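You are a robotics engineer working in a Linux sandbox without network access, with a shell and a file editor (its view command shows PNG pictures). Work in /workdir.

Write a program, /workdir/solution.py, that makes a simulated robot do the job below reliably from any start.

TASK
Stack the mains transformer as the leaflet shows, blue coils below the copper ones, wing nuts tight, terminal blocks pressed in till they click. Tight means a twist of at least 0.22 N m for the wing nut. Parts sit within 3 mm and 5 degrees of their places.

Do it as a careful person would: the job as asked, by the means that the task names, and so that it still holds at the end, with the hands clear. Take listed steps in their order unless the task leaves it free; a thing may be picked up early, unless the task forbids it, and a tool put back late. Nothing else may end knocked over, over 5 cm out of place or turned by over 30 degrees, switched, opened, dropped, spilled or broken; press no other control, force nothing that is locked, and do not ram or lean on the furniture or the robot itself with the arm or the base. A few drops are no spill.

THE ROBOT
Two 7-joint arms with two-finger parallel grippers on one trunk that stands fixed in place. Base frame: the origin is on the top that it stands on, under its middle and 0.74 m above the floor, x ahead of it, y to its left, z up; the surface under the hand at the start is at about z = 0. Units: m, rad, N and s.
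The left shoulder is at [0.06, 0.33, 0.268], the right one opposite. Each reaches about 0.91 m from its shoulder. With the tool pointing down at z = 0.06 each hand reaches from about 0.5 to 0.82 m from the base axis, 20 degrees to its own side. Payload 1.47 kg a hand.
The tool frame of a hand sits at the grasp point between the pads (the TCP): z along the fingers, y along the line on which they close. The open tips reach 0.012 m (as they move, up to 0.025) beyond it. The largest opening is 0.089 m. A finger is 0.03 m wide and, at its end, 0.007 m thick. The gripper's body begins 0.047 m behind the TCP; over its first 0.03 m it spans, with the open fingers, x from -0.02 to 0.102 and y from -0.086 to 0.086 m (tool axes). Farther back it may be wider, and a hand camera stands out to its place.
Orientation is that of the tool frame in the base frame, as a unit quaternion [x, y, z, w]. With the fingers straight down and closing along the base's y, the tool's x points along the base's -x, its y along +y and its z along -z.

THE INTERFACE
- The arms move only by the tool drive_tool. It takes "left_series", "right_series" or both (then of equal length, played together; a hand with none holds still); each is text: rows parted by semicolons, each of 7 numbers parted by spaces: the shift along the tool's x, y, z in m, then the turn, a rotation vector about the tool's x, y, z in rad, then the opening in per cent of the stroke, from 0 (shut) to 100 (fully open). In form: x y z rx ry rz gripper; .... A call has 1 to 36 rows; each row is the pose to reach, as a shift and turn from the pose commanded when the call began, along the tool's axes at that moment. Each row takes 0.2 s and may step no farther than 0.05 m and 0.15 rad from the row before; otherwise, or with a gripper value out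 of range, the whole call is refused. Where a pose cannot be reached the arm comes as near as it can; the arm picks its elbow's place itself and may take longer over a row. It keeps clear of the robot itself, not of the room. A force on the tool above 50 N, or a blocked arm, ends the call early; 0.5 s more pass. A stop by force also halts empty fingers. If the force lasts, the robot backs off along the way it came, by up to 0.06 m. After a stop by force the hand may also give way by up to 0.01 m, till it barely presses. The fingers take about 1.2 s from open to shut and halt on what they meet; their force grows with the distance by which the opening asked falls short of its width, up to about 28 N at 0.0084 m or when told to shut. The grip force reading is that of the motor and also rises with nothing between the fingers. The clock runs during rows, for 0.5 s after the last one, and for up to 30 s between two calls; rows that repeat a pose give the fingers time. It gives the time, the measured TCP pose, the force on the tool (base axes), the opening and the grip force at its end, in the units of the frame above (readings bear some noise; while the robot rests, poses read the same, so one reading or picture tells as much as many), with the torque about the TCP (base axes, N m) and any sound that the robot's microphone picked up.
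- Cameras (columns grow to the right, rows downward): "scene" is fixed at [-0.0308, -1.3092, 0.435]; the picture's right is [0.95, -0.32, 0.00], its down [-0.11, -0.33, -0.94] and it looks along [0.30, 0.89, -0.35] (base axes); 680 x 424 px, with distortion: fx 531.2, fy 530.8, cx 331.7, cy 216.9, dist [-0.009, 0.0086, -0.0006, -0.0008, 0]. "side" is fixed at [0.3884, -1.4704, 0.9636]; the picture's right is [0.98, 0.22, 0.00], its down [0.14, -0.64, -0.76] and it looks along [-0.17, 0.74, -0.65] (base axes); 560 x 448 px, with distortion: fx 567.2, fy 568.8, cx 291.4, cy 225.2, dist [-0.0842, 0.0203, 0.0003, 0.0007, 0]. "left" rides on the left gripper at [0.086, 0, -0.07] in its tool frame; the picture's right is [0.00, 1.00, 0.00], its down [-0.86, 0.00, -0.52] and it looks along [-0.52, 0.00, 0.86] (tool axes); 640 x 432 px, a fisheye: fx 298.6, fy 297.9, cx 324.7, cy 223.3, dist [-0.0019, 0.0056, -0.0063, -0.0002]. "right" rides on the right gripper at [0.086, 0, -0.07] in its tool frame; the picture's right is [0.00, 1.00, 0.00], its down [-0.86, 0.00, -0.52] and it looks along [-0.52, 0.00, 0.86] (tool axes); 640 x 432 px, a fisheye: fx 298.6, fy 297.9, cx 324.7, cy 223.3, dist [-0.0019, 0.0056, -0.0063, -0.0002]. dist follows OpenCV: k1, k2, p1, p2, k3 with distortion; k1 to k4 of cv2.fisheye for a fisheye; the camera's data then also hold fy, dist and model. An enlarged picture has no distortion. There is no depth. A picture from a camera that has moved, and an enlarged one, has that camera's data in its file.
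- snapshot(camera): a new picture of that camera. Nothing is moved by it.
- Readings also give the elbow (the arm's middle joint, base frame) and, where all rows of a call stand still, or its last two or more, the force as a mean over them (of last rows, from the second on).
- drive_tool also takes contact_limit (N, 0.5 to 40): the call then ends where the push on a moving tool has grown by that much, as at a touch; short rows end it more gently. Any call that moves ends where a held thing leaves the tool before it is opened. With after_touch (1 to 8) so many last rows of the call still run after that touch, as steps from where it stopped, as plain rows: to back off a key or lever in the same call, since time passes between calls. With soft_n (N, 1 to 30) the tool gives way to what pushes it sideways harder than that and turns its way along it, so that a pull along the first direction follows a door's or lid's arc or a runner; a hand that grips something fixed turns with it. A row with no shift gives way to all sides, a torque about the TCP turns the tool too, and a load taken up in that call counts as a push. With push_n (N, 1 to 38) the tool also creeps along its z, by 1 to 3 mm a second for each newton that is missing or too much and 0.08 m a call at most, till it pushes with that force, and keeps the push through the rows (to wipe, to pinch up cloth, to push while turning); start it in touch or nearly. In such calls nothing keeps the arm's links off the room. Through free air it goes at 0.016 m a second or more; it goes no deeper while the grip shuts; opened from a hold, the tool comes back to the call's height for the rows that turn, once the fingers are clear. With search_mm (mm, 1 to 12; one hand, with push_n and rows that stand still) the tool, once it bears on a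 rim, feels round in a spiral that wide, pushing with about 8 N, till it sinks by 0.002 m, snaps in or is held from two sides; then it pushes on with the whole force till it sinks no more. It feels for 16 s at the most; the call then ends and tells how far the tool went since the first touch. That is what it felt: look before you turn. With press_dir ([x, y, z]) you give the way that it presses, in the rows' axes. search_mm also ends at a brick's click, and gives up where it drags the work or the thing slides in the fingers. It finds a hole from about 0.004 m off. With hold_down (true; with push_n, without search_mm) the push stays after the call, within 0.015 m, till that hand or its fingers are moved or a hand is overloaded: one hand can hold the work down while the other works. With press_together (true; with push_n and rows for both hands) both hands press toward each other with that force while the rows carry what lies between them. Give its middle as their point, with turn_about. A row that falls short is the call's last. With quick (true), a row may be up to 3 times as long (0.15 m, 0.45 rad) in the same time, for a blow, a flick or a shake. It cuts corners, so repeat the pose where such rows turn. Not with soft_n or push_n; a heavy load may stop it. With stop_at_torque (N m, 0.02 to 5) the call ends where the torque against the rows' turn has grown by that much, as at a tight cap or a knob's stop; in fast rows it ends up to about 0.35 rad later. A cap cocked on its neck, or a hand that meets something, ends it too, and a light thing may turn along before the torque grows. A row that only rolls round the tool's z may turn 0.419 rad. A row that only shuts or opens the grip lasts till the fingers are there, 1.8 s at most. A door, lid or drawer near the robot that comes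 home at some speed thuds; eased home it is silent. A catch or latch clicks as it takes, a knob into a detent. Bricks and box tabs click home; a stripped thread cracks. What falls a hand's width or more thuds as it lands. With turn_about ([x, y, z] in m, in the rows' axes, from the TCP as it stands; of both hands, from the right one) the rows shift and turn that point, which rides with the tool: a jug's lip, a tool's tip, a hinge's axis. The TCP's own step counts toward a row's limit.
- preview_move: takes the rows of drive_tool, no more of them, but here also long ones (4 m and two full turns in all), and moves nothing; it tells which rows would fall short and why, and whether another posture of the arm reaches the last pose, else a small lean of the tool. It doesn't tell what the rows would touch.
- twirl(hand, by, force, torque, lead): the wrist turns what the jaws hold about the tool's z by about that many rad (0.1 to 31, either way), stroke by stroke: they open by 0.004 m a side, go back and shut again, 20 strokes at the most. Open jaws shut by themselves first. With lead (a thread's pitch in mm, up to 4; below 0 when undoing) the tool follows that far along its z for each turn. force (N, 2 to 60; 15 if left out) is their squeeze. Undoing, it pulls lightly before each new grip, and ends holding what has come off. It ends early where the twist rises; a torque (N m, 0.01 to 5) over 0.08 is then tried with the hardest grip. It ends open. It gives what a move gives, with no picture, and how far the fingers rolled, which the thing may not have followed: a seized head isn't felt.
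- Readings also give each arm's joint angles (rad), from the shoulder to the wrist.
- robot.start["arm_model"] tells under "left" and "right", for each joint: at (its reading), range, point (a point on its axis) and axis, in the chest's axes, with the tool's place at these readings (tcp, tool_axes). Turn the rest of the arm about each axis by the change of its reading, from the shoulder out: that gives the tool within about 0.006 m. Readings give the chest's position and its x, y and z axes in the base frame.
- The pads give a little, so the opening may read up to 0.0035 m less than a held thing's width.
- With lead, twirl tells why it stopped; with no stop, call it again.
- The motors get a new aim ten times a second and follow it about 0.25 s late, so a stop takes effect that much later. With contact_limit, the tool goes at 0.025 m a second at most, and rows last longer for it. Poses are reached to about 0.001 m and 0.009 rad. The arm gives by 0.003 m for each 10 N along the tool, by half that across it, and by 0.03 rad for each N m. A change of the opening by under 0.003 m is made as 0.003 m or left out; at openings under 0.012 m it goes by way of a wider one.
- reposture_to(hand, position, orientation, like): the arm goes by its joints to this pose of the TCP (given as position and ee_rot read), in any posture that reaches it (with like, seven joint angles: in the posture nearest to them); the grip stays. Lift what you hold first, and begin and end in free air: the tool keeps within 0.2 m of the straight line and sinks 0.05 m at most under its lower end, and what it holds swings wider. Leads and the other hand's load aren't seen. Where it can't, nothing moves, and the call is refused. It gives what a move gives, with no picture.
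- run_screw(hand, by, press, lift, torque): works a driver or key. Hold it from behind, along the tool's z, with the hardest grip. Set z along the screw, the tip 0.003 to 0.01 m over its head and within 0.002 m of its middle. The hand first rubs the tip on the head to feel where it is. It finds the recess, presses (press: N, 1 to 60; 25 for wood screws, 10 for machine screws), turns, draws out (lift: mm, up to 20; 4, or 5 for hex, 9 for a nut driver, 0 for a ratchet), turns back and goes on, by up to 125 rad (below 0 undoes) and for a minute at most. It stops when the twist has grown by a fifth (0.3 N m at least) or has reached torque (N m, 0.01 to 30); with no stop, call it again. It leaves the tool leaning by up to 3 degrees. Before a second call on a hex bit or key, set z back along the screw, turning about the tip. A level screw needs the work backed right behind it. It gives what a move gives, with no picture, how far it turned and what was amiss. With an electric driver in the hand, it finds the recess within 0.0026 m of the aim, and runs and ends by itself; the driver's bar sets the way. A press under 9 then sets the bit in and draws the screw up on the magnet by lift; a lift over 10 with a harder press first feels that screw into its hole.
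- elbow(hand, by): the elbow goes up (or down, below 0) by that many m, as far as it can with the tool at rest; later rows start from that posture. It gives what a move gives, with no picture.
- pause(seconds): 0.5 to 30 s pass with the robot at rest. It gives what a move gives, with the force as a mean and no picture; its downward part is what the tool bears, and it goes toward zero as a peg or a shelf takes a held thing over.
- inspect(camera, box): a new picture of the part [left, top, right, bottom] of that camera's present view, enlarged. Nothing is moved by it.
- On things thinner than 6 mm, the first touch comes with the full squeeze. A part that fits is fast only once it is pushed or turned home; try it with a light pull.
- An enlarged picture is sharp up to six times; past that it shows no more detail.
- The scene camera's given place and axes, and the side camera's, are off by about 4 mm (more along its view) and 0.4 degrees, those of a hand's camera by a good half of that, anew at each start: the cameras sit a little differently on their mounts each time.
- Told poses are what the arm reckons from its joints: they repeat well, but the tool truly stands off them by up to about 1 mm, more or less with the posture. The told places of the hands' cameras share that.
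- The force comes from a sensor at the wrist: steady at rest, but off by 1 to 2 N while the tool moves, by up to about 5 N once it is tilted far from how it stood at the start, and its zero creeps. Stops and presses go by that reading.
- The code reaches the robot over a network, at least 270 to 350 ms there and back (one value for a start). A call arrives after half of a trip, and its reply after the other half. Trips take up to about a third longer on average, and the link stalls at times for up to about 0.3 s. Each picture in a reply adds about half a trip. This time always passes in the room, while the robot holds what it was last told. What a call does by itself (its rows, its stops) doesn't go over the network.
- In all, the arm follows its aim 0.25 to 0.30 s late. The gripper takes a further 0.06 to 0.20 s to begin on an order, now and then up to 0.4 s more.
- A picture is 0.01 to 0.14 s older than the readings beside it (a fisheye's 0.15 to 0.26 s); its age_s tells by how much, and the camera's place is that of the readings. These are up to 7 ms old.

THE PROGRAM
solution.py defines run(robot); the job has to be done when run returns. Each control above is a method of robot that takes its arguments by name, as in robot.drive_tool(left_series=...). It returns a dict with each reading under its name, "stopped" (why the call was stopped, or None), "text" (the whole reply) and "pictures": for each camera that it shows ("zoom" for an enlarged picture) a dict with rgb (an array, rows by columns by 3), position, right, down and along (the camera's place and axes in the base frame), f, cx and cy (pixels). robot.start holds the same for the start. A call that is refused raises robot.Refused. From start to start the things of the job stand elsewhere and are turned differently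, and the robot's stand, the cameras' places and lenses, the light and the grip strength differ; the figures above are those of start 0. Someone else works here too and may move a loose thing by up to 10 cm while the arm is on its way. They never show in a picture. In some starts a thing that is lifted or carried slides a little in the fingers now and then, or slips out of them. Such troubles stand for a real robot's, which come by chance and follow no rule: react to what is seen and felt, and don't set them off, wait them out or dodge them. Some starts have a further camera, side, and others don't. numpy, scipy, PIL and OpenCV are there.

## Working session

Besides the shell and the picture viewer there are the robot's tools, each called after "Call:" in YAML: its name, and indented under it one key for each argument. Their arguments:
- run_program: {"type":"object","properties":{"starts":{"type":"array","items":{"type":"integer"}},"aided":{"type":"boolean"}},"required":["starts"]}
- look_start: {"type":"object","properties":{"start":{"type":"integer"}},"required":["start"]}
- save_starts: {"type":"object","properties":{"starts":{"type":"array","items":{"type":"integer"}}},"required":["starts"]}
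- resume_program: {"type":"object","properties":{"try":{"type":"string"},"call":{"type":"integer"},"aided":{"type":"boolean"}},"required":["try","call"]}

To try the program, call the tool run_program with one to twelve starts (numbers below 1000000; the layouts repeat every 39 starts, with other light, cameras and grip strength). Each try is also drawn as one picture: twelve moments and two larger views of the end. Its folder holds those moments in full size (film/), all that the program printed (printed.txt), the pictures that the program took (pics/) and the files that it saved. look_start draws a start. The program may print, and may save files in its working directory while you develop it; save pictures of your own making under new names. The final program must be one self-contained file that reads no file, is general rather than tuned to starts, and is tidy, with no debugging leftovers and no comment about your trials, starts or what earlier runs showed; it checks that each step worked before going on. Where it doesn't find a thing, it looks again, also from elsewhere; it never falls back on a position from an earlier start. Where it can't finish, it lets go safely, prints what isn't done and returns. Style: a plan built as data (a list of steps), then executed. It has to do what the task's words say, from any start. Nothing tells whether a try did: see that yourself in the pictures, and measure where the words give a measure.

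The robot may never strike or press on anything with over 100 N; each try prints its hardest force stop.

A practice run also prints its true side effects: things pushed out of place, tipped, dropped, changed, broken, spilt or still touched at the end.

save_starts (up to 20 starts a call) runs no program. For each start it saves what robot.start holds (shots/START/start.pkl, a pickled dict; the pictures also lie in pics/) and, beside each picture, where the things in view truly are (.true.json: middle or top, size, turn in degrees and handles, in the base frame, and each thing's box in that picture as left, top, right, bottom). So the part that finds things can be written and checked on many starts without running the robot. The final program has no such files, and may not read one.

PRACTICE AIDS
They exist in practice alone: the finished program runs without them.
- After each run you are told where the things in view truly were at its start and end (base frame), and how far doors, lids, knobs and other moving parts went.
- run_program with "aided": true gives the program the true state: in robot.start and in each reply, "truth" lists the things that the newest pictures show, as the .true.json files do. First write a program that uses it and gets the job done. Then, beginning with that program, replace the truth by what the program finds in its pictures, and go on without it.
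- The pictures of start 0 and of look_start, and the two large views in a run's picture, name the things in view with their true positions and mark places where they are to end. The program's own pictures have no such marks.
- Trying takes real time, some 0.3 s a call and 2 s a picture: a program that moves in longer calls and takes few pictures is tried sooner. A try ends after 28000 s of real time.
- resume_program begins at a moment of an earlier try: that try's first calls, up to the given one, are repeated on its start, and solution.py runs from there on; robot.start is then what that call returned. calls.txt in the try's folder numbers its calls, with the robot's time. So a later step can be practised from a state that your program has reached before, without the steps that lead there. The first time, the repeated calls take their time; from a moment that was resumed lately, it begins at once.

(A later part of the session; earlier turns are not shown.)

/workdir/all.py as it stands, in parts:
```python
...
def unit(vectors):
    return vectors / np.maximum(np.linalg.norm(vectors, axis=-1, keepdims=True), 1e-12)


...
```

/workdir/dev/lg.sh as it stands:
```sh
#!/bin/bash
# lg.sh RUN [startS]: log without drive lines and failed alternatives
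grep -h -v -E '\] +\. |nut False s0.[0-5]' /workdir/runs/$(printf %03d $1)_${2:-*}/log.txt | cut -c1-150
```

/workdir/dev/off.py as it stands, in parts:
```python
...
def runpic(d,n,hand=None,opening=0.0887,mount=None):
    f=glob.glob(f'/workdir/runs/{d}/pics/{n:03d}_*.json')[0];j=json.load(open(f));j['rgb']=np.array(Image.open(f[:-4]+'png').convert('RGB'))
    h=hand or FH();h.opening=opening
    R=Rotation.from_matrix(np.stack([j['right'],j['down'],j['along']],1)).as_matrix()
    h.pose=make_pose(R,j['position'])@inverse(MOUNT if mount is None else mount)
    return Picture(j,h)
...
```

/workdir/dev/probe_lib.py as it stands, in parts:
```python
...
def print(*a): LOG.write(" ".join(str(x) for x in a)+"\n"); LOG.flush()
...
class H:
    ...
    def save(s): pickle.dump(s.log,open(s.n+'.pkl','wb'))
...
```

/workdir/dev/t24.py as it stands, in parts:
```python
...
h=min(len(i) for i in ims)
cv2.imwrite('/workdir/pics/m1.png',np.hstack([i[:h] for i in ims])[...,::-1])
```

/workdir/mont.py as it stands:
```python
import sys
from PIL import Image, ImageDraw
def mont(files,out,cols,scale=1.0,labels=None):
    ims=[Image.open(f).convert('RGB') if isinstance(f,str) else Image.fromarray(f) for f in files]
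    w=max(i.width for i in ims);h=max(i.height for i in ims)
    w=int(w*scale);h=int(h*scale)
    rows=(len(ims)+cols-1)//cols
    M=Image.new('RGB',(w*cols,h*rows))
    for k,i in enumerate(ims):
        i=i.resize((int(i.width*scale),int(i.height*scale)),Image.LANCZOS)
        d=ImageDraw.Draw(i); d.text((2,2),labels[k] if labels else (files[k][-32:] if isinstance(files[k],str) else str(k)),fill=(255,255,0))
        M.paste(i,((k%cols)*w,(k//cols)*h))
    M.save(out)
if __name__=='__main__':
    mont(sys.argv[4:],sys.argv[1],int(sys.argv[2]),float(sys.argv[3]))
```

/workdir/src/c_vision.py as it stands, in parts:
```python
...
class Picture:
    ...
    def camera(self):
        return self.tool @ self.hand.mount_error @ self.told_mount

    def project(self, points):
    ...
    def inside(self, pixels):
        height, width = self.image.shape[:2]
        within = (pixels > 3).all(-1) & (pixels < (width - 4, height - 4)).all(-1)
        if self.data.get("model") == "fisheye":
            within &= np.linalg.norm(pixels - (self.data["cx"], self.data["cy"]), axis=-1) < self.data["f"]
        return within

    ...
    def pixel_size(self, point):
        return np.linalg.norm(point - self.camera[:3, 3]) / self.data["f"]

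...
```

```bash
cd /workdir; bash dev/lg.sh 038 start4 | grep -E "TROUBLE|LOCATE|SEARCH|LEG|SLID|FIND" | cut -c1-220 | tail -60
```

```text
dev/lg.sh: line 3: printf: 038: invalid octal number
grep: /workdir/runs/003_start4/log.txt: No such file or directory
```

View /workdir/runs/038_start4/film.png

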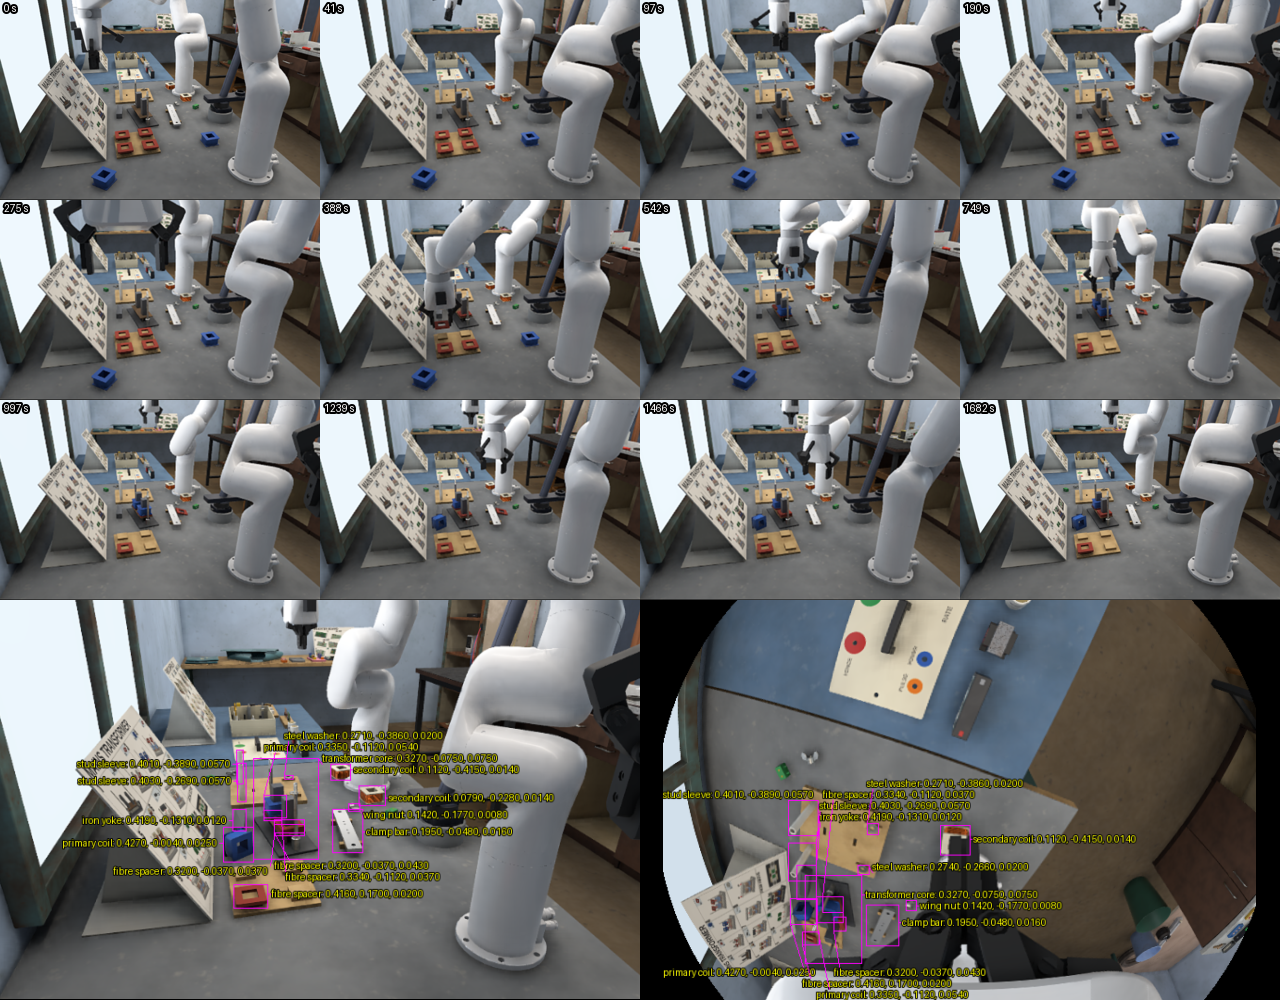

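```bash
cd /workdir; cat dev/lg.sh dev/ld.sh; bash dev/lg.sh 38 start4 | grep -E "TROUBLE|LOCATE|SEARCH|LEG|SLID|FIND" | cut -c1-200 | tail -60
```

```text
#!/bin/bash
# lg.sh RUN [startS]: log without drive lines and failed alternatives
grep -h -v -E '\] +\. |nut False s0.[0-5]' /workdir/runs/$(printf %03d $1)_${2:-*}/log.txt | cut -c1-150
#!/bin/bash
# ld.sh RUN FROM TO [startS]: all log lines of calls FROM..TO, shortened
awk -v a=$2 -v b=$3 '{c=substr($1,2)+0} c>=a && c<=b' /workdir/runs/$(printf %03d $1)_${4:-*}/log.txt | grep -v 'nut False s0.[0-5]' | sed -E 's/^\[([0-9]+) [0-9]+ [0-9]+s\] +/\1 /; s/ Q[-0-9.,]+ e[0-9]+/'"${Q:+&}"'/; s/stopped in row/stop/; s/: contact.*//; s/contact_limit/cl/; s/drive //' | cut -c1-${W:-150}
[27 55 113s] FIND blue coil ['(116.2 166.2 14.0 y3.0 t0.0) 0.98', '(481.7 296.6 14.0 y51.9 t0.0) 0.98']
[59 139 181s] FIND core ['(327.6 -72.8 -0.0 y100.3 t0.0) 0.77']
[59 139 199s] FIND board ['(337.4 -325.7 0.0 y88.8 t0.0) 1.07']
[59 139 221s] FIND bar ['(195.7 -45.5 16.0 y85.5 t0.0) 1.05']
[59 139 237s] FIND spacer ['(417.6 172.2 20.0 y2.4 t0.0) 0.96', '(421.1 88.5 20.0 y2.0 t0.0) 0.96', '(333.9 168.8 20.0 y2.9 t0.0) 0.96', '(337.4 85.0 
[59 139 255s] FIND blue coil ['(482.6 297.7 14.0 y51.9 t0.0) 0.98', '(118.1 167.0 14.0 y3.0 t0.0) 0.98']
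[59 139 275s] FIND copper coil ['(111.5 -413.5 14.0 y13.3 t0.0) 1.01', '(79.1 -226.5 14.0 y6.7 t0.0) 1.00']
[59 139 284s] FIND sleeve ['(403.5 -267.1 57.0 y-0.0 t0.0) 1.13', '(401.4 -388.3 57.0 y0.0 t0.0) 1.09']
[59 139 292s] FIND washer ['(273.6 -264.2 19.5 y-0.0 t0.0) 1.08', '(271.5 -384.2 19.5 y-0.0 t0.0) 1.05']
[59 139 318s] FIND yoke ['(418.7 -128.1 12.0 y84.7 t0.0) 0.82']
[59 139 344s] FIND terminal ['(480.1 -434.1 9.0 y124.1 t0.0) 0.43']
[59 139 378s] FIND nut ['(420.9 -483.9 8.0 y20.2 t0.0) 0.87', '(142.1 -175.6 8.0 y-86.9 t0.0) 0.46']
[112 275 418s] FIND board []
[112 275 418s] FIND bar []
[112 275 418s] FIND spacer []
[112 275 418s] FIND blue coil []
[112 275 418s] FIND copper coil []
[112 275 418s] FIND sleeve []
[112 275 418s] FIND washer []
[112 275 418s] FIND yoke []
[112 275 477s] FIND terminal ['(64.5 -120.8 9.0 y-146.5 t0.0) 0.52']
[112 275 477s] FIND nut []
[112 275 478s] LEG spacer (337.4 85.0 20.0 y2.8 t0.0) right w50 (337.4 85.0 40.6 h93 l-0) -> (320.8 -35.4 57.6 h100 l0) last 0.9s
[144 351 521s] LEG spacer (421.1 88.5 20.0 y2.0 t0.0) left w50 (421.1 88.5 40.6 h-88 l0) -> (334.6 -111.4 57.6 h-80 l0) last 1.0s
[173 410 553s] LEG blue coil (118.1 167.0 14.0 y3.0 t0.0) right w50 (118.3 163.5 26.9 h-87 l-15) -> (201.7 150.2 26.9 h60 l-15) stop 2.7s
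[196 469 577s] LEG blue coil (200.3 147.6 13.9 y150.0 t0.0) right w50 (200.3 147.6 23.6 h60 l0) -> (321.9 -36.1 63.9 h100 l0) last 0.3s
[226 522 605s] LEG blue coil (482.6 297.7 14.0 y51.9 t0.0) left w50 (482.6 297.7 23.6 h52 l-0) -> (334.5 -111.4 63.2 h-80 l0) last 0.9s
[247 572 626s]   LOAD#21 blue coil SLID s0.78 [-0.09 -0.34  4.47] [-0.09 -0.18 -0.1 ]
[259 595 644s] LEG spacer (333.9 168.8 20.0 y2.9 t0.0) right w50 (333.9 168.8 38.4 h93 l-0) -> (322.1 -36.1 89.2 h100 l0) last 1.1s
[283 642 662s] TROUBLE in swing : the spacer slipped from the fingers
[298 673 674s] SEARCH#28 spacer [321.3  -37.71  80.  ] 4 views
[312 721 748s] LOCATE#29 spacer guess (322.6 -35.1 65.9 y10.6 t1.0) -> (322.1 -35.5 65.9 y10.5 t0.0) slant 0 s0.92 4 views 19s None
[312 721 757s] LEG spacer (322.1 -35.5 65.9 y10.5 t0.0) right w54 (322.1 -35.5 87.6 h105 l0) -> (200.0 147.2 24.7 h75 l0) stop 9.2s
[327 768 773s] TROUBLE in swing : the spacer slipped from the fingers
[343 793 783s] SEARCH#31 spacer [199.63 146.63  80.  ] 4 views
[357 839 857s] LOCATE#32 spacer guess (196.3 148.4 27.5 y-9.6 t1.5) -> (196.2 148.3 26.8 y-9.3 t0.0) slant 0 s0.85 4 views 13s None
[357 839 858s] LEG spacer (196.2 148.3 26.8 y-9.3 t0.0) right w50 (196.2 148.3 45.2 h81 l0) -> (321.1 -36.8 88.9 h100 l-0) last 0.3s
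[382 894 885s] TROUBLE in deliver : the spacer is not seen where it was put
[396 925 897s] SEARCH#38 spacer [320.62 -36.88  80.  ] 4 views
[410 970 953s] LOCATE#39 spacer guess (321.8 -36.1 65.6 y10.2 t0.6) -> (321.5 -36.5 65.8 y10.0 t0.0) slant 0 s1.00 4 views 15s None
[410 970 961s] LEG spacer (321.5 -36.5 65.8 y10.0 t0.0) right w50 (322.4 -41.2 87.4 h100 l15) -> (198.4 142.7 24.6 h70 l15) stop 8.2s
[432 1036 986s] TROUBLE in put : the spacer is not seen where it was put
[444 1058 996s] SEARCH#43 spacer [200.   147.21  80.  ] 4 views
[456 1100 1070s] LOCATE#44 spacer guess (200.4 147.8 27.2 y-20.1 t0.8) -> (200.4 147.7 27.0 y69.9 t0.0) slant 0 s0.87 4 views 28s None
[456 1100 1071s] LEG spacer (200.4 147.7 27.0 y69.9 t0.0) right w50 (200.4 147.7 45.4 h70 l0) -> (320.6 -36.9 89.2 h101 l-0) last 0.8s
[473 1142 1089s] TROUBLE in swing : the spacer slipped from the fingers
[488 1173 1105s] SEARCH#47 spacer [321.79 -36.47  80.  ] 4 views
[502 1219 1160s] LOCATE#48 spacer guess (321.5 -36.7 101.4 y101.4 t2.0) -> (322.1 -35.3 94.8 y102.1 t0.0) slant 0 s0.14 4 views 12s None
[516 1257 1186s] LOCATE#49 spacer guess (190.9 -82.5 6.9 y-91.1 t24.0) -> (179.2 -61.2 34.9 y-68.6 t22.6) slant 80 s0.25 4 views 10s None
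[528 1290 1204s] LOCATE#50 spacer guess (172.1 -75.6 28.1 y-103.6 t14.9) -> (147.6 -80.0 10.6 y172.8 t15.2) slant 15 s0.89 4 views 7s None
[528 1290 1204s] LEG spacer (147.6 -80.0 10.6 y172.8 t15.2) left w50 (142.8 -79.5 28.3 h-7 l15) -> (320.6 -36.9 89.4 h-79 l0) last 0.4s
[553 1346 1233s] TROUBLE in deliver : the spacer is not seen where it was put
[565 1368 1242s] SEARCH#56 spacer [320.94 -36.26  80.  ] 4 views
[577 1410 1326s] LOCATE#57 spacer guess (321.5 -36.7 70.5 y102.5 t4.3) -> (321.0 -33.5 65.7 y101.7 t15.6) slant 16 s0.29 4 views 34s None
[589 1447 1365s] LOCATE#58 spacer guess (200.3 26.4 4.1 y-1.6 t7.2) -> (198.7 24.3 19.7 y169.0 t35.0) slant 35 s0.12 4 views 25s None
[601 1483 1398s] LOCATE#59 spacer guess (197.7 -9.0 7.8 y-6.3 t3.1) -> (197.1 -9.3 3.0 y-8.4 t0.0) slant 0 s0.08 4 views 21s None
[614 1524 1429s] LOCATE#60 spacer guess (327.0 72.4 3.2 y-86.6 t5.5) -> (308.4 114.8 33.8 y-71.9 t39.6) slant 78 s0.25 4 views 17s None
[631 1564 1457s] FIND spacer []
[677 1665 1514s] FIND spacer []
[677 1665 1514s] TROUBLE in seek : a spacer is nowhere to be seen
```

```bash
cd /workdir; for s in 13 15; do echo == $s; bash dev/lg.sh 38 start$s | grep -E "TROUBLE|LOCATE|SEARCH|LEG|SLID|FIND (nut|term)" | cut -c1-170 | tail -42; done
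```

```text
== 13
[133 342 528s] SEARCH#3 spacer [394.25  -9.46  80.  ] 4 views
[146 390 588s] LOCATE#4 spacer guess (411.1 114.1 3.6 y20.2 t0.3) -> (411.3 114.5 3.0 y110.3 t0.0) slant 0 s1.06 4 views 6s None
[146 390 590s] LEG spacer (411.3 114.5 3.0 y110.3 t0.0) right w50 (411.3 114.5 23.6 h20 l-0) -> (406.8 -77.6 57.1 h7 l-0) last 1.3s
[169 439 614s] TROUBLE in deliver : the spacer slipped from the fingers
[186 474 629s] SEARCH#9 spacer [407.12 -72.88  80.  ] 4 views
[200 524 714s] LOCATE#10 spacer guess (421.0 -73.7 38.7 y-83.9 t1.9) -> (421.1 -73.8 37.0 y-83.9 t0.0) slant 0 s0.74 4 views 26s None
[216 571 754s] LOCATE#11 spacer guess (436.6 -54.3 1.6 y97.0 t5.4) -> (406.8 -48.1 28.3 y-12.0 t29.1) slant 82 s0.17 4 views 24s None
[228 606 799s] LOCATE#12 spacer guess (315.6 -69.0 1.4 y96.9 t5.3) -> (309.2 -70.4 4.8 y97.4 t0.0) slant 0 s0.59 4 views 34s None
[240 640 838s] LOCATE#13 spacer guess (397.9 -59.1 1.7 y97.0 t5.1) -> (398.9 -59.3 3.3 y97.4 t0.0) slant 0 s0.33 4 views 27s None
[240 640 842s] LEG spacer (421.1 -73.8 37.0 y-83.9 t0.0) right w50 (421.1 -73.8 57.6 h6 l-0) -> (407.1 -77.3 57.4 h7 l0) last 4.2s
[266 697 870s] LEG spacer (256.8 124.8 20.0 y82.0 t0.0) right w50 (256.8 124.8 40.6 h82 l-0) -> (344.3 -83.0 57.2 h-173 l0) last 1.3s
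[292 754 900s] LEG blue coil (442.7 223.3 14.0 y34.1 t0.0) right w50 (442.7 223.3 23.6 h34 l0) -> (420.2 -73.4 63.3 h7 l-0) last 0.8s
[318 805 929s] LEG blue coil (142.4 204.4 14.0 y53.1 t0.0) right w50 (145.2 202.3 26.9 h-37 l-15) -> (320.0 21.4 26.9 h90 l-15) stop 2.9s
[337 847 946s] LEG blue coil (319.9 18.1 14.0 y-180.0 t0.0) left w50 (319.9 18.1 23.6 h0 l-0) -> (344.2 -82.8 62.7 h-173 l-0) last 0.7s
[366 916 983s] LEG spacer (351.6 195.1 20.0 y81.4 t0.0) right w50 (351.6 195.1 38.4 h81 l0) -> (420.7 -74.4 88.9 h7 l-0) last 0.5s
[395 979 1016s] LEG spacer (269.0 207.4 20.0 y81.8 t0.0) right w50 (269.0 207.4 38.4 h82 l0) -> (344.2 -82.8 88.8 h-173 l-0) last 0.9s
[412 1014 1031s] TROUBLE in swing : the spacer slipped from the fingers
[425 1033 1042s] SEARCH#45 spacer [342.42  12.41  80.  ] 4 views
[439 1082 1111s] LOCATE#46 spacer guess (344.2 36.8 4.9 y-125.7 t1.6) -> (344.1 37.4 3.0 y-125.8 t0.0) slant 0 s1.06 4 views 5s None
[439 1082 1112s] LEG spacer (344.1 37.4 3.0 y-125.8 t0.0) right w50 (344.1 37.4 23.6 h54 l-0) -> (344.5 -83.1 91.4 h7 l0) last 0.7s
[466 1136 1145s] LEG copper coil (141.5 -220.1 14.0 y56.5 t0.0) right w50 (144.1 -216.1 28.4 h56 l-30) -> (322.4 22.1 28.4 h60 l-30) stop 1.9s
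[484 1174 1163s] LEG copper coil (320.1 17.9 14.0 y60.3 t0.0) right w50 (320.1 17.9 23.7 h60 l-0) -> (419.6 -73.0 96.9 h7 l-0) last 0.3s
[501 1201 1177s]   LOAD#57 copper coil SLID s1.09 [ 0.47 -0.16  4.21] [-0.01 -0.43 -0.12]
[513 1221 1193s] LEG copper coil (147.9 -418.4 14.0 y44.2 t0.0) right w50 (151.3 -421.9 28.4 h-46 l-30) -> (322.4 -186.3 28.4 h-60 l-30) stop 1.6s
[530 1259 1208s] LEG copper coil (320.5 -182.4 14.0 y30.1 t0.0) left w50 (320.5 -182.4 23.6 h-60 l-0) -> (344.2 -82.9 96.7 h7 l0) last 0.4s
[559 1317 1235s] LEG yoke (450.6 31.7 12.0 y33.1 t0.0) right w24 (450.6 31.7 26.7 h33 l0) -> (383.4 -79.2 130.1 h7 l-0) last 0.4s
[586 1367 1270s] LEG sleeve (440.9 -276.4 57.0 y0.0 t0.0) right w15 (440.9 -276.4 110.8 h15 l0) -> (462.5 -67.7 133.4 h37 l-0) last 9.0s
[612 1418 1302s] TROUBLE in deliver : the sleeve is not seen where it was put
[626 1451 1315s] SEARCH#80 sleeve [461.01 -70.13  80.  ] 4 views
[638 1486 1364s] LOCATE#81 sleeve guess (463.4 -70.0 80.5 y22.3 t0.4) -> (463.7 -70.0 79.6 y22.3 t0.0) slant 0 s1.02 4 views 9s None
[638 1486 1369s] LEG sleeve (463.7 -70.0 79.6 y22.3 t0.0) left w15 (463.7 -70.0 133.3 h-53 l-0) -> (462.2 -68.5 133.2 h-38 l0) last 4.5s
[664 1540 1407s] LEG sleeve (434.5 -395.1 57.0 y0.0 t0.0) right w15 (434.5 -395.1 110.8 h-15 l0) -> (302.3 -88.3 133.5 h52 l0) last 3.2s
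[693 1606 1443s] LEG bar (223.4 -66.1 16.0 y85.8 t0.0) left w30 (223.4 -66.1 35.0 h-94 l0) -> (381.9 -78.1 149.9 h7 l-0) last 0.4s
[722 1671 1482s] LEG washer (311.2 -268.9 19.5 y-0.0 t0.0) left w24 (311.2 -268.9 40.2 h-15 l0) -> (463.4 -69.6 157.6 h-38 l0) last 1.2s
[748 1716 1522s] LEG washer (304.5 -388.7 19.5 y-0.0 t0.0) right w24 (304.5 -388.7 40.2 h-15 l0) -> (302.7 -88.6 157.1 h52 l0) last 1.2s
[777 1774 1608s] LEG nut (151.6 15.6 8.0 y-20.2 t0.0) left w39 (150.2 11.7 29.5 h-110 l30) -> (443.6 55.9 29.5 h-30 l30) stop 41.9s
[791 1841 1627s]   LOAD#111 nut SLID s0.64 [-1.05 -0.23  1.8 ] [-0.34 19.3   0.15]
[801 1857 1657s] LEG nut (440.5 60.6 8.0 y59.8 t18.3) right w38 (444.8 58.0 25.2 h-30 l-0) -> (455.0 -52.1 160.4 h-64 l90) last 23.1s
[931 2142 1915s] FIND nut ['(339.4 -619.7 8.0 y2.1 t0.0) 0.40']
[945 2197 1944s] LOCATE#130 nut guess (339.4 -619.7 8.0 y2.1 t0.0) -> (339.6 -622.6 8.0 y-2.2 t0.0) slant 0 s0.20 4 views 15s None
[987 2302 2040s] FIND nut []
[987 2302 2040s] TROUBLE in seek : a nut is nowhere to be seen
== 15
[60 145 394s] LEG spacer (344.8 118.6 20.0 y8.4 t0.0) right w50 (344.8 118.6 40.6 h98 l-0) -> (341.6 -37.3 57.7 h81 l0) last 1.3s
[95 244 430s] LEG spacer (261.9 106.8 20.0 y8.6 t0.0) left w50 (261.9 106.8 40.6 h-81 l0) -> (329.3 -113.8 57.1 h-100 l-0) last 4.4s
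[125 308 466s] LEG blue coil (160.3 117.9 14.0 y8.3 t0.0) right w50 (160.3 117.9 23.6 h8 l0) -> (340.6 -39.2 64.2 h81 l-0) last 1.7s
[154 373 508s] LEG blue coil (386.6 340.6 14.0 y56.0 t0.0) left w50 (386.6 340.6 23.6 h-34 l0) -> (329.5 -114.0 63.3 h-100 l-0) last 0.3s
[172 414 529s] TROUBLE in take : the blue coil slipped from the fingers
[184 436 542s] SEARCH#18 blue coil [385.39 340.19  80.  ] 4 views
[196 470 582s] LOCATE#19 blue coil guess (383.4 338.3 13.7 y68.7 t0.5) -> (383.3 338.3 14.0 y-21.3 t0.0) slant 0 s1.03 4 views 11s None
[196 470 583s] LEG blue coil (383.3 338.3 14.0 y-21.3 t0.0) left w50 (383.3 338.3 23.6 h-21 l-0) -> (328.8 -114.2 64.1 h-99 l0) last 0.3s
[211 504 595s] TROUBLE in take : the blue coil slipped from the fingers
[223 525 605s] SEARCH#22 blue coil [382.79 338.82  80.  ] 4 views
[235 560 653s] LOCATE#23 blue coil guess (381.4 339.8 14.2 y-19.8 t0.4) -> (381.4 339.7 14.0 y-19.8 t0.0) slant 0 s1.00 4 views 14s None
[235 560 654s] LEG blue coil (381.4 339.7 14.0 y-19.8 t0.0) left w50 (381.4 339.7 23.6 h-20 l-0) -> (328.8 -114.1 63.5 h-99 l0) last 1.2s
[260 616 684s] LEG spacer (333.3 201.1 20.0 y8.3 t0.0) right w50 (333.3 201.1 38.4 h98 l0) -> (340.9 -39.2 89.5 h81 l-0) last 0.5s
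[290 679 720s] LEG spacer (250.4 189.7 20.0 y8.6 t0.0) right w50 (250.4 189.7 38.4 h99 l0) -> (329.7 -114.1 89.7 h-99 l-0) last 1.3s
[306 716 735s] TROUBLE in take : the spacer slipped from the fingers
[321 741 745s] SEARCH#36 spacer [251.28 188.62  80.  ] 4 views
[334 787 840s] LOCATE#37 spacer guess (296.7 149.8 14.0 y-133.8 t0.6) -> (297.1 149.8 13.0 y136.1 t0.0) slant 0 s0.93 4 views 18s None
[334 787 853s] LEG spacer (297.1 149.8 13.0 y136.1 t0.0) left w50 (285.3 137.5 35.8 h46 l45) -> (346.7 -117.0 93.5 h170 l45) last 13.0s
[358 868 885s]   LOAD#40 spacer SLID s1.14 [-0.39  0.74  1.96] [-1.02 -0.02  1.06]
[370 890 902s] LEG copper coil (465.3 -373.7 14.0 y68.0 t0.0) right w50 (465.3 -373.7 23.6 h-22 l0) -> (341.0 -38.9 97.8 h81 l0) last 0.9s
[390 937 923s]   LOAD#47 copper coil SLID s1.05 [ 1.57  0.03 -1.13] [-0.07 -0.1   0.15]
[402 958 941s] LEG copper coil (478.7 -466.4 14.0 y79.9 t0.0) right w50 (478.7 -466.4 23.6 h-10 l0) -> (329.6 -114.1 97.4 h80 l0) last 0.3s
[428 1005 971s] LEG yoke (436.9 222.9 12.0 y134.3 t0.0) left w24 (436.9 222.9 26.7 h-46 l-0) -> (336.7 -77.1 129.5 h-100 l-0) last 0.4s
[454 1057 1005s] LEG sleeve (387.3 -238.7 57.0 y0.0 t0.0) right w15 (387.3 -238.7 110.8 h15 l0) -> (347.5 3.5 133.8 h51 l0) last 7.2s
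[474 1102 1023s]   LOAD#64 sleeve SLID s1.06 [ 0.21  0.15 -1.28] [-0.13  0.74 -0.  ]
[486 1127 1045s] LEG sleeve (388.0 -360.0 57.0 y0.0 t0.0) right w15 (388.1 -360.0 110.8 h0 l-0) -> (322.2 -157.0 132.8 h36 l0) last 1.9s
[512 1177 1082s] LEG bar (198.5 -92.7 16.0 y115.7 t0.0) left w30 (198.5 -92.7 35.0 h-64 l-0) -> (336.2 -76.7 150.5 h-100 l-0) last 1.0s
[531 1216 1102s]   LOAD#77 bar SLID s1.08 [0.14 0.16 3.45] [-0.03  0.24 -0.08]
[543 1236 1128s] LEG washer (257.1 -237.8 19.5 y-0.0 t0.0) left w24 (257.1 -237.8 40.2 h-0 l0) -> (347.4 3.2 157.2 h-54 l0) last 2.9s
[569 1284 1171s] LEG washer (256.8 -358.0 19.5 y-0.0 t0.0) right w24 (253.0 -357.0 43.5 h-15 l-15) -> (319.1 -159.1 159.9 h36 l-15) last 1.8s
[597 1340 1240s] LEG nut (231.3 -289.5 18.0 y-76.8 t0.0) left w39 (223.6 -291.3 38.2 h13 l-15) -> (443.9 -108.0 28.2 h-120 l-15) stop 28.1s
[603 1380 1250s] TROUBLE in take : the nut lies a little differently
[603 1380 1302s] LEG nut (229.6 -294.1 18.0 y-75.0 t18.3) left w38 (219.0 -296.9 38.4 h15 l-15) -> (445.5 -105.4 28.4 h-120 l-15) stop 51.5s
[611 1429 1315s] TROUBLE in take : the fingers did not close on the nut
[611 1429 1412s] LEG nut (229.7 -293.7 18.0 y-75.0 t18.3) left w38 (219.1 -296.6 38.4 h15 l-15) -> (445.5 -105.4 28.4 h-120 l-15) stop 96.5s
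[613 1460 1419s] TROUBLE in take : the nut is not where it was
[622 1478 1426s] SEARCH#101 nut [ 229.67 -293.72   80.  ] 3 views
[637 1544 1513s] LOCATE#102 nut guess (216.6 -322.6 10.6 y81.5 t3.8) -> (220.4 -327.4 10.5 y77.8 t0.0) slant 0 s0.05 4 views 17s None
[649 1586 1540s] LOCATE#103 nut guess (216.9 -292.9 9.8 y84.7 t6.5) -> (222.9 -290.7 10.6 y80.0 t10.2) slant 10 s0.09 4 views 15s None
[664 1633 1574s] LOCATE#104 nut guess (257.4 -202.8 2.7 y13.4 t44.7) -> (274.4 -208.8 24.4 y1.2 t0.0) slant 0 s0.13 4 views 16s None
[676 1673 1616s] LOCATE#105 nut guess (292.3 -203.0 5.0 y30.1 t45.8) -> (292.1 -200.5 17.8 y29.3 t32.5) slant 33 s0.13 4 views 29s None
[694 1726 1668s] FIND nut ['(607.6 -271.8 48.0 y-95.3 t0.0) 0.41']
```

```bash
cd /workdir; for s in 16 18; do echo == $s; bash dev/lg.sh 38 start$s | grep -E "TROUBLE|LOCATE|SEARCH|LEG|SLID|FIND (nut|term)" | cut -c1-170 | tail -24; done
```

```text
== 16
[412 1019 911s] LEG copper coil (36.8 -109.3 14.0 y51.1 t0.0) left w64 (39.3 -110.0 29.4 h165 l45) -> (142.5 -192.7 29.4 h165 l45) stop 9.2s
[430 1080 930s] TROUBLE in swing : the copper coil slipped from the fingers
[432 1084 937s] TROUBLE in swing : the left arm finds no way there
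[434 1089 944s] TROUBLE in swing : the left arm finds no way there
[436 1094 948s] TROUBLE in swing : the left arm finds no way there
[438 1099 953s] TROUBLE in swing : the left arm finds no way there
[440 1104 959s] TROUBLE in swing : the left arm finds no way there
[442 1109 964s] TROUBLE in swing : the left arm finds no way there
[444 1113 968s] TROUBLE in swing : the left arm finds no way there
[446 1118 973s] TROUBLE in swing : the left arm finds no way there
[448 1122 978s] TROUBLE in swing : the left arm finds no way there
[450 1128 982s] TROUBLE in swing : the left arm finds no way there
[452 1133 986s] TROUBLE in swing : the left arm finds no way there
[454 1138 991s] TROUBLE in swing : the left arm finds no way there
[456 1143 998s] TROUBLE in swing : the left arm finds no way there
[458 1148 1005s] TROUBLE in swing : the left arm finds no way there
[460 1153 1014s] TROUBLE in swing : the left arm finds no way there
[462 1158 1022s] TROUBLE in swing : the left arm finds no way there
[464 1163 1026s] TROUBLE in swing : the left arm finds no way there
[466 1167 1034s] TROUBLE in swing : the left arm finds no way there
[468 1172 1040s] TROUBLE in swing : the left arm finds no way there
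[470 1177 1045s] TROUBLE in swing : the left arm finds no way there
[470 1177 1045s] TROUBLE in seek : a copper coil is nowhere to be seen
[472 1182 1049s] TROUBLE in swing : the left arm finds no way there
== 18
[326 787 844s] LEG spacer (299.6 113.6 20.0 y176.0 t0.0) right w50 (299.6 113.6 38.4 h86 l-0) -> (326.2 -90.1 89.0 h86 l-0) last 1.4s
[352 840 875s] LEG spacer (382.8 107.9 20.0 y86.1 t0.0) left w50 (382.8 107.9 38.4 h-4 l-0) -> (320.8 -165.7 89.2 h-94 l0) last 0.3s
[381 905 908s] LEG copper coil (594.3 -386.6 14.0 y77.8 t0.0) right w50 (594.3 -386.6 23.6 h-12 l0) -> (325.3 -90.0 97.4 h86 l-0) last 0.3s
[409 967 940s] LEG copper coil (347.0 -545.4 14.0 y16.6 t0.0) right w50 (347.0 -545.4 23.6 h-73 l0) -> (321.0 -165.8 97.6 h86 l-0) last 0.4s
[435 1019 971s] LEG yoke (351.5 184.9 12.0 y3.6 t0.0) left w24 (351.5 184.9 26.7 h4 l0) -> (323.5 -128.0 129.6 h-94 l0) last 0.3s
[462 1076 1009s] LEG sleeve (400.2 -341.6 57.0 y0.0 t0.0) right w15 (400.2 -341.6 110.8 h0 l0) -> (328.3 -47.2 133.5 h41 l0) last 8.3s
[492 1144 1047s] TROUBLE in deliver : the sleeve is not seen where it was put
[504 1165 1057s] SEARCH#63 sleeve [327.45 -49.06  80.  ] 4 views
[516 1201 1102s] LOCATE#64 sleeve guess (329.3 -47.2 79.9 y41.4 t1.0) -> (329.0 -47.3 81.0 y41.4 t1.1) slant 1 s1.02 4 views 3s None
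[516 1201 1103s] LEG sleeve (329.0 -47.3 81.0 y41.4 t1.1) left w15 (328.9 -48.3 134.8 h-79 l-1) -> (328.7 -47.2 132.6 h-49 l0) last 1.7s
[544 1264 1152s] LEG sleeve (399.1 -460.8 57.0 y0.0 t0.0) right w15 (399.1 -460.8 110.8 h-15 l0) -> (317.9 -208.5 133.4 h26 l-0) last 1.2s
[572 1324 1191s] LEG bar (199.7 -127.7 16.0 y106.4 t0.0) left w30 (199.7 -127.7 35.0 h-74 l0) -> (323.2 -128.7 148.4 h-94 l0) last 0.3s
[601 1378 1225s] LEG washer (270.5 -340.2 19.5 y-0.0 t0.0) right w24 (266.6 -340.2 43.5 h-0 l-15) -> (326.4 -49.5 160.4 h41 l-15) last 3.5s
[630 1440 1264s] LEG washer (268.7 -459.9 19.5 y-0.0 t0.0) right w24 (268.7 -459.9 40.2 h-0 l0) -> (317.3 -208.4 156.9 h26 l0) last 1.9s
[656 1484 1339s] LEG nut (165.8 -45.2 8.0 y86.2 t0.0) left w28 (165.8 -41.5 25.8 h-75 l-0) -> (180.0 16.3 25.8 h-75 l-0) stop 35.4s
[661 1511 1348s] TROUBLE in take : the nut is not where it was
[674 1534 1357s] SEARCH#94 nut [165.83 -45.19  80.  ] 4 views
[689 1603 1474s] LOCATE#95 nut guess (280.9 -6.7 17.1 y161.0 t41.0) -> (311.4 -27.4 16.6 y-10.0 t36.6) slant 37 s0.34 4 views 26s None
[704 1652 1511s] LOCATE#96 nut guess (178.3 -66.8 16.4 y-167.2 t12.2) -> (184.0 -65.1 28.3 y1.1 t25.3) slant 66 s0.17 4 views 18s None
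[716 1694 1539s] LOCATE#97 nut guess (167.3 -44.6 9.2 y84.7 t6.1) -> (183.0 -61.4 17.7 y25.3 t0.0) slant 0 s0.08 4 views 16s None
[732 1753 1574s] LOCATE#98 nut guess (292.1 -37.6 5.0 y23.9 t8.6) -> (310.7 -28.9 15.7 y-4.6 t16.0) slant 16 s0.26 4 views 15s None
[755 1809 1641s] FIND nut []
[798 1929 1748s] FIND nut []
[798 1929 1748s] TROUBLE in seek : a nut is nowhere to be seen
```

```bash
cd /workdir; for s in 13 15 18; do echo == $s; bash dev/lg.sh 38 start$s | grep -E "FIND (nut|term)" | cut -c1-170; done; ls runs/038_start13 runs/038_start13/pics | head -30; ls runs/038_start13/film; cat dev/off.py
```

```text
== 13
[50 122 359s] FIND terminal ['(300.3 -510.5 9.0 y96.9 t0.0) 0.44', '(417.4 -200.8 9.0 y-108.0 t0.0) 0.42']
[50 122 387s] FIND nut ['(151.6 15.6 8.0 y-20.2 t0.0) 0.66']
[99 255 423s] FIND terminal []
[99 255 487s] FIND nut []
[931 2142 1915s] FIND nut ['(339.4 -619.7 8.0 y2.1 t0.0) 0.40']
[987 2302 2040s] FIND nut []
== 15
[60 145 358s] FIND terminal ['(398.2 -432.7 9.0 y94.3 t0.0) 0.71', '(153.7 -449.9 9.0 y169.6 t0.0) 0.41']
[60 145 392s] FIND nut ['(231.3 -289.5 18.0 y-76.8 t0.0) 0.80', '(203.6 -381.6 8.0 y46.8 t0.0) 0.67']
[694 1726 1668s] FIND nut ['(607.6 -271.8 48.0 y-95.3 t0.0) 0.41']
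== 18
[50 121 311s] FIND terminal ['(559.7 -500.5 9.0 y44.8 t0.0) 0.41']
[50 121 354s] FIND nut ['(215.5 -401.1 8.0 y-34.7 t0.0) 0.70']
[98 254 416s] FIND terminal []
[98 254 487s] FIND nut ['(165.8 -45.2 8.0 y86.2 t0.0) 0.58']
[755 1809 1641s] FIND nut []
[798 1929 1748s] FIND nut []
runs/038_start13:
calls.txt
film
film.png
log.txt
pics
printed.txt
solution.py
v

runs/038_start13/pics:
000_left.json
000_left.png
000_right.json
000_right.png
000_scene.json
000_scene.png
000_side.json
000_side.png
007_left.json
007_left.png
011_left.json
011_left.png
017_right.json
017_right.png
020_right.json
020_right.png
024_right.json
024_right.png
028_right.json
00_0s.png
01_73s.png
02_112s.png
03_219s.png
04_331s.png
05_566s.png
06_785s.png
07_1133s.png
08_1326s.png
09_1635s.png
10_1916s.png
11_2337s.png
import sys,pickle,time;sys.path+=['/workdir','/workdir/dev']
import glob
src=''.join(open(f).read() for f in sorted(glob.glob('/workdir/src/*.py')))
exec(compile(src,'/workdir/all.py','exec')); open('/workdir/all.py','w').write(src)
from mont import mont
np.set_printoptions(suppress=True,precision=2,linewidth=200)
class FH:
    mount_error=np.eye(4);load=None
def load(f,hand=None):
    h=hand or FH();out=[]
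    for d in pickle.load(open(f,'rb')):
        h.pose=make_pose(d['R'],d['p']);h.opening=d['opening']
        if 'mount' in d: h.mount_error=d['mount']
        p=Picture(d,h);p.tag=d['tag'];out.append(p)
    return out
def draw(pic,things,others=(),k=1,gam=.8,crop=None):
    im=cv2.resize((255*(pic.image/255)**gam).astype(np.uint8),None,fx=k,fy=k,interpolation=cv2.INTER_CUBIC)
    for t in things:
        e=pic.visible_edges(t.shape,t.pose,[o for o in others if o is not t])
        for u in (pic.project(to_world(t.pose,e[:,:3]))+.5)*k-.5: cv2.circle(im,(int(u[0]*16),int(u[1]*16)),16,(255,0,255),-1,cv2.LINE_AA,4)
    return im
NAMES={'transformer core':'core','iron yoke':'yoke','clamp bar':'bar','fibre spacer':'spacer','primary coil':'blue coil','secondary coil':'copper coil','stud sleeve':'sleeve','steel washer':'washer','wing nut':'nut'}
def desc(T): return '%.1f %.1f %.1f yaw %.1f'%(*(T[:3,3]*1e3),math.degrees(math.atan2(T[1,0],T[0,0])))
import json
from PIL import Image
MOUNT=make_pose(np.stack([[0,1,0],[-0.8572,0,-0.515],[-0.515,0,0.8572]],1),(0.086,0,-0.07))
def runpic(d,n,hand=None,opening=0.0887,mount=None):
    f=glob.glob(f'/workdir/runs/{d}/pics/{n:03d}_*.json')[0];j=json.load(open(f));j['rgb']=np.array(Image.open(f[:-4]+'png').convert('RGB'))
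    h=hand or FH();h.opening=opening
    R=Rotation.from_matrix(np.stack([j['right'],j['down'],j['along']],1)).as_matrix()
    h.pose=make_pose(R,j['position'])@inverse(MOUNT if mount is None else mount)
    return Picture(j,h)
def state(d,call=None):
    f=sorted(glob.glob(f'/workdir/runs/{d}/v/state*.pkl'))[0] if call is None else f'/workdir/runs/{d}/v/state{call:04d}.pkl'
    st=pickle.load(open(f,'rb'));return [Thing(k,p) for k,p,*_ in st['things']],st
```

View /workdir/runs/038_start13/film.png

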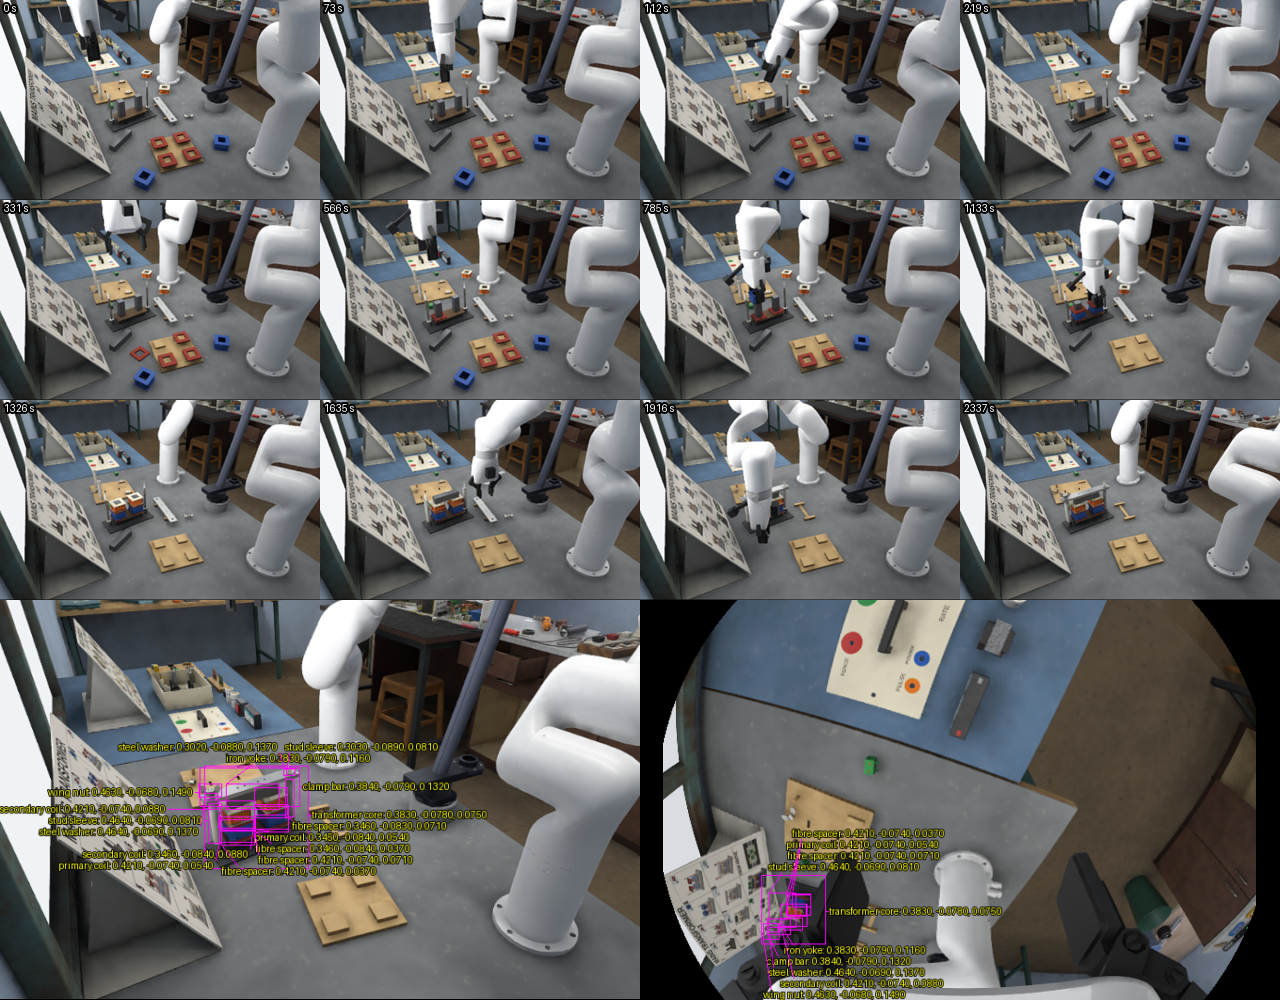

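```bash
cd /workdir; cat > dev/around.py <<'E'
# around.py RUNDIR x y z [from to] [size]: crops of all plain hand pictures that show the point
from off import *
d=sys.argv[1];P=np.array([float(v) for v in sys.argv[2:5]])*1e-3
a,b=(int(v) for v in sys.argv[5:7]) if len(sys.argv)>5 else (0,9999)
S=float(sys.argv[7])*1e-3 if len(sys.argv)>7 else .12
ims=[]
for f in sorted(glob.glob(f'/workdir/runs/{d}/pics/*_*.json')):
    n=int(f.split('/')[-1].split('_')[0])
    if not(a<=n<=b) or not(f.endswith('left.json') or f.endswith('right.json')) or n==0: continue
    p=runpic(d,n);u=p.project(P)
    if not p.inside(u) or unit(p.camera[:3,3]-P)[2]<.7: continue
    h=S/2/p.pixel_size(P)
    im=cv2.warpAffine(p.image,np.array([[150/h,0,150-u[0]*150/h],[0,150/h,150-u[1]*150/h]]),(300,300),flags=cv2.INTER_CUBIC).clip(0,255).astype(np.uint8)
    cv2.putText(im,str(n),(5,20),0,.6,(255,0,255),2);ims.append(im)
ims=ims[:12];ims+=[0*ims[0]]*(-len(ims)%4)
Image.fromarray(np.vstack([np.hstack(ims[i:i+4]) for i in range(0,len(ims),4)])).save('/workdir/pics/m1.png');print(len(ims))
E
python3 dev/around.py 038_start13 420 -380 10 0 9999 220
```

```text
12
```

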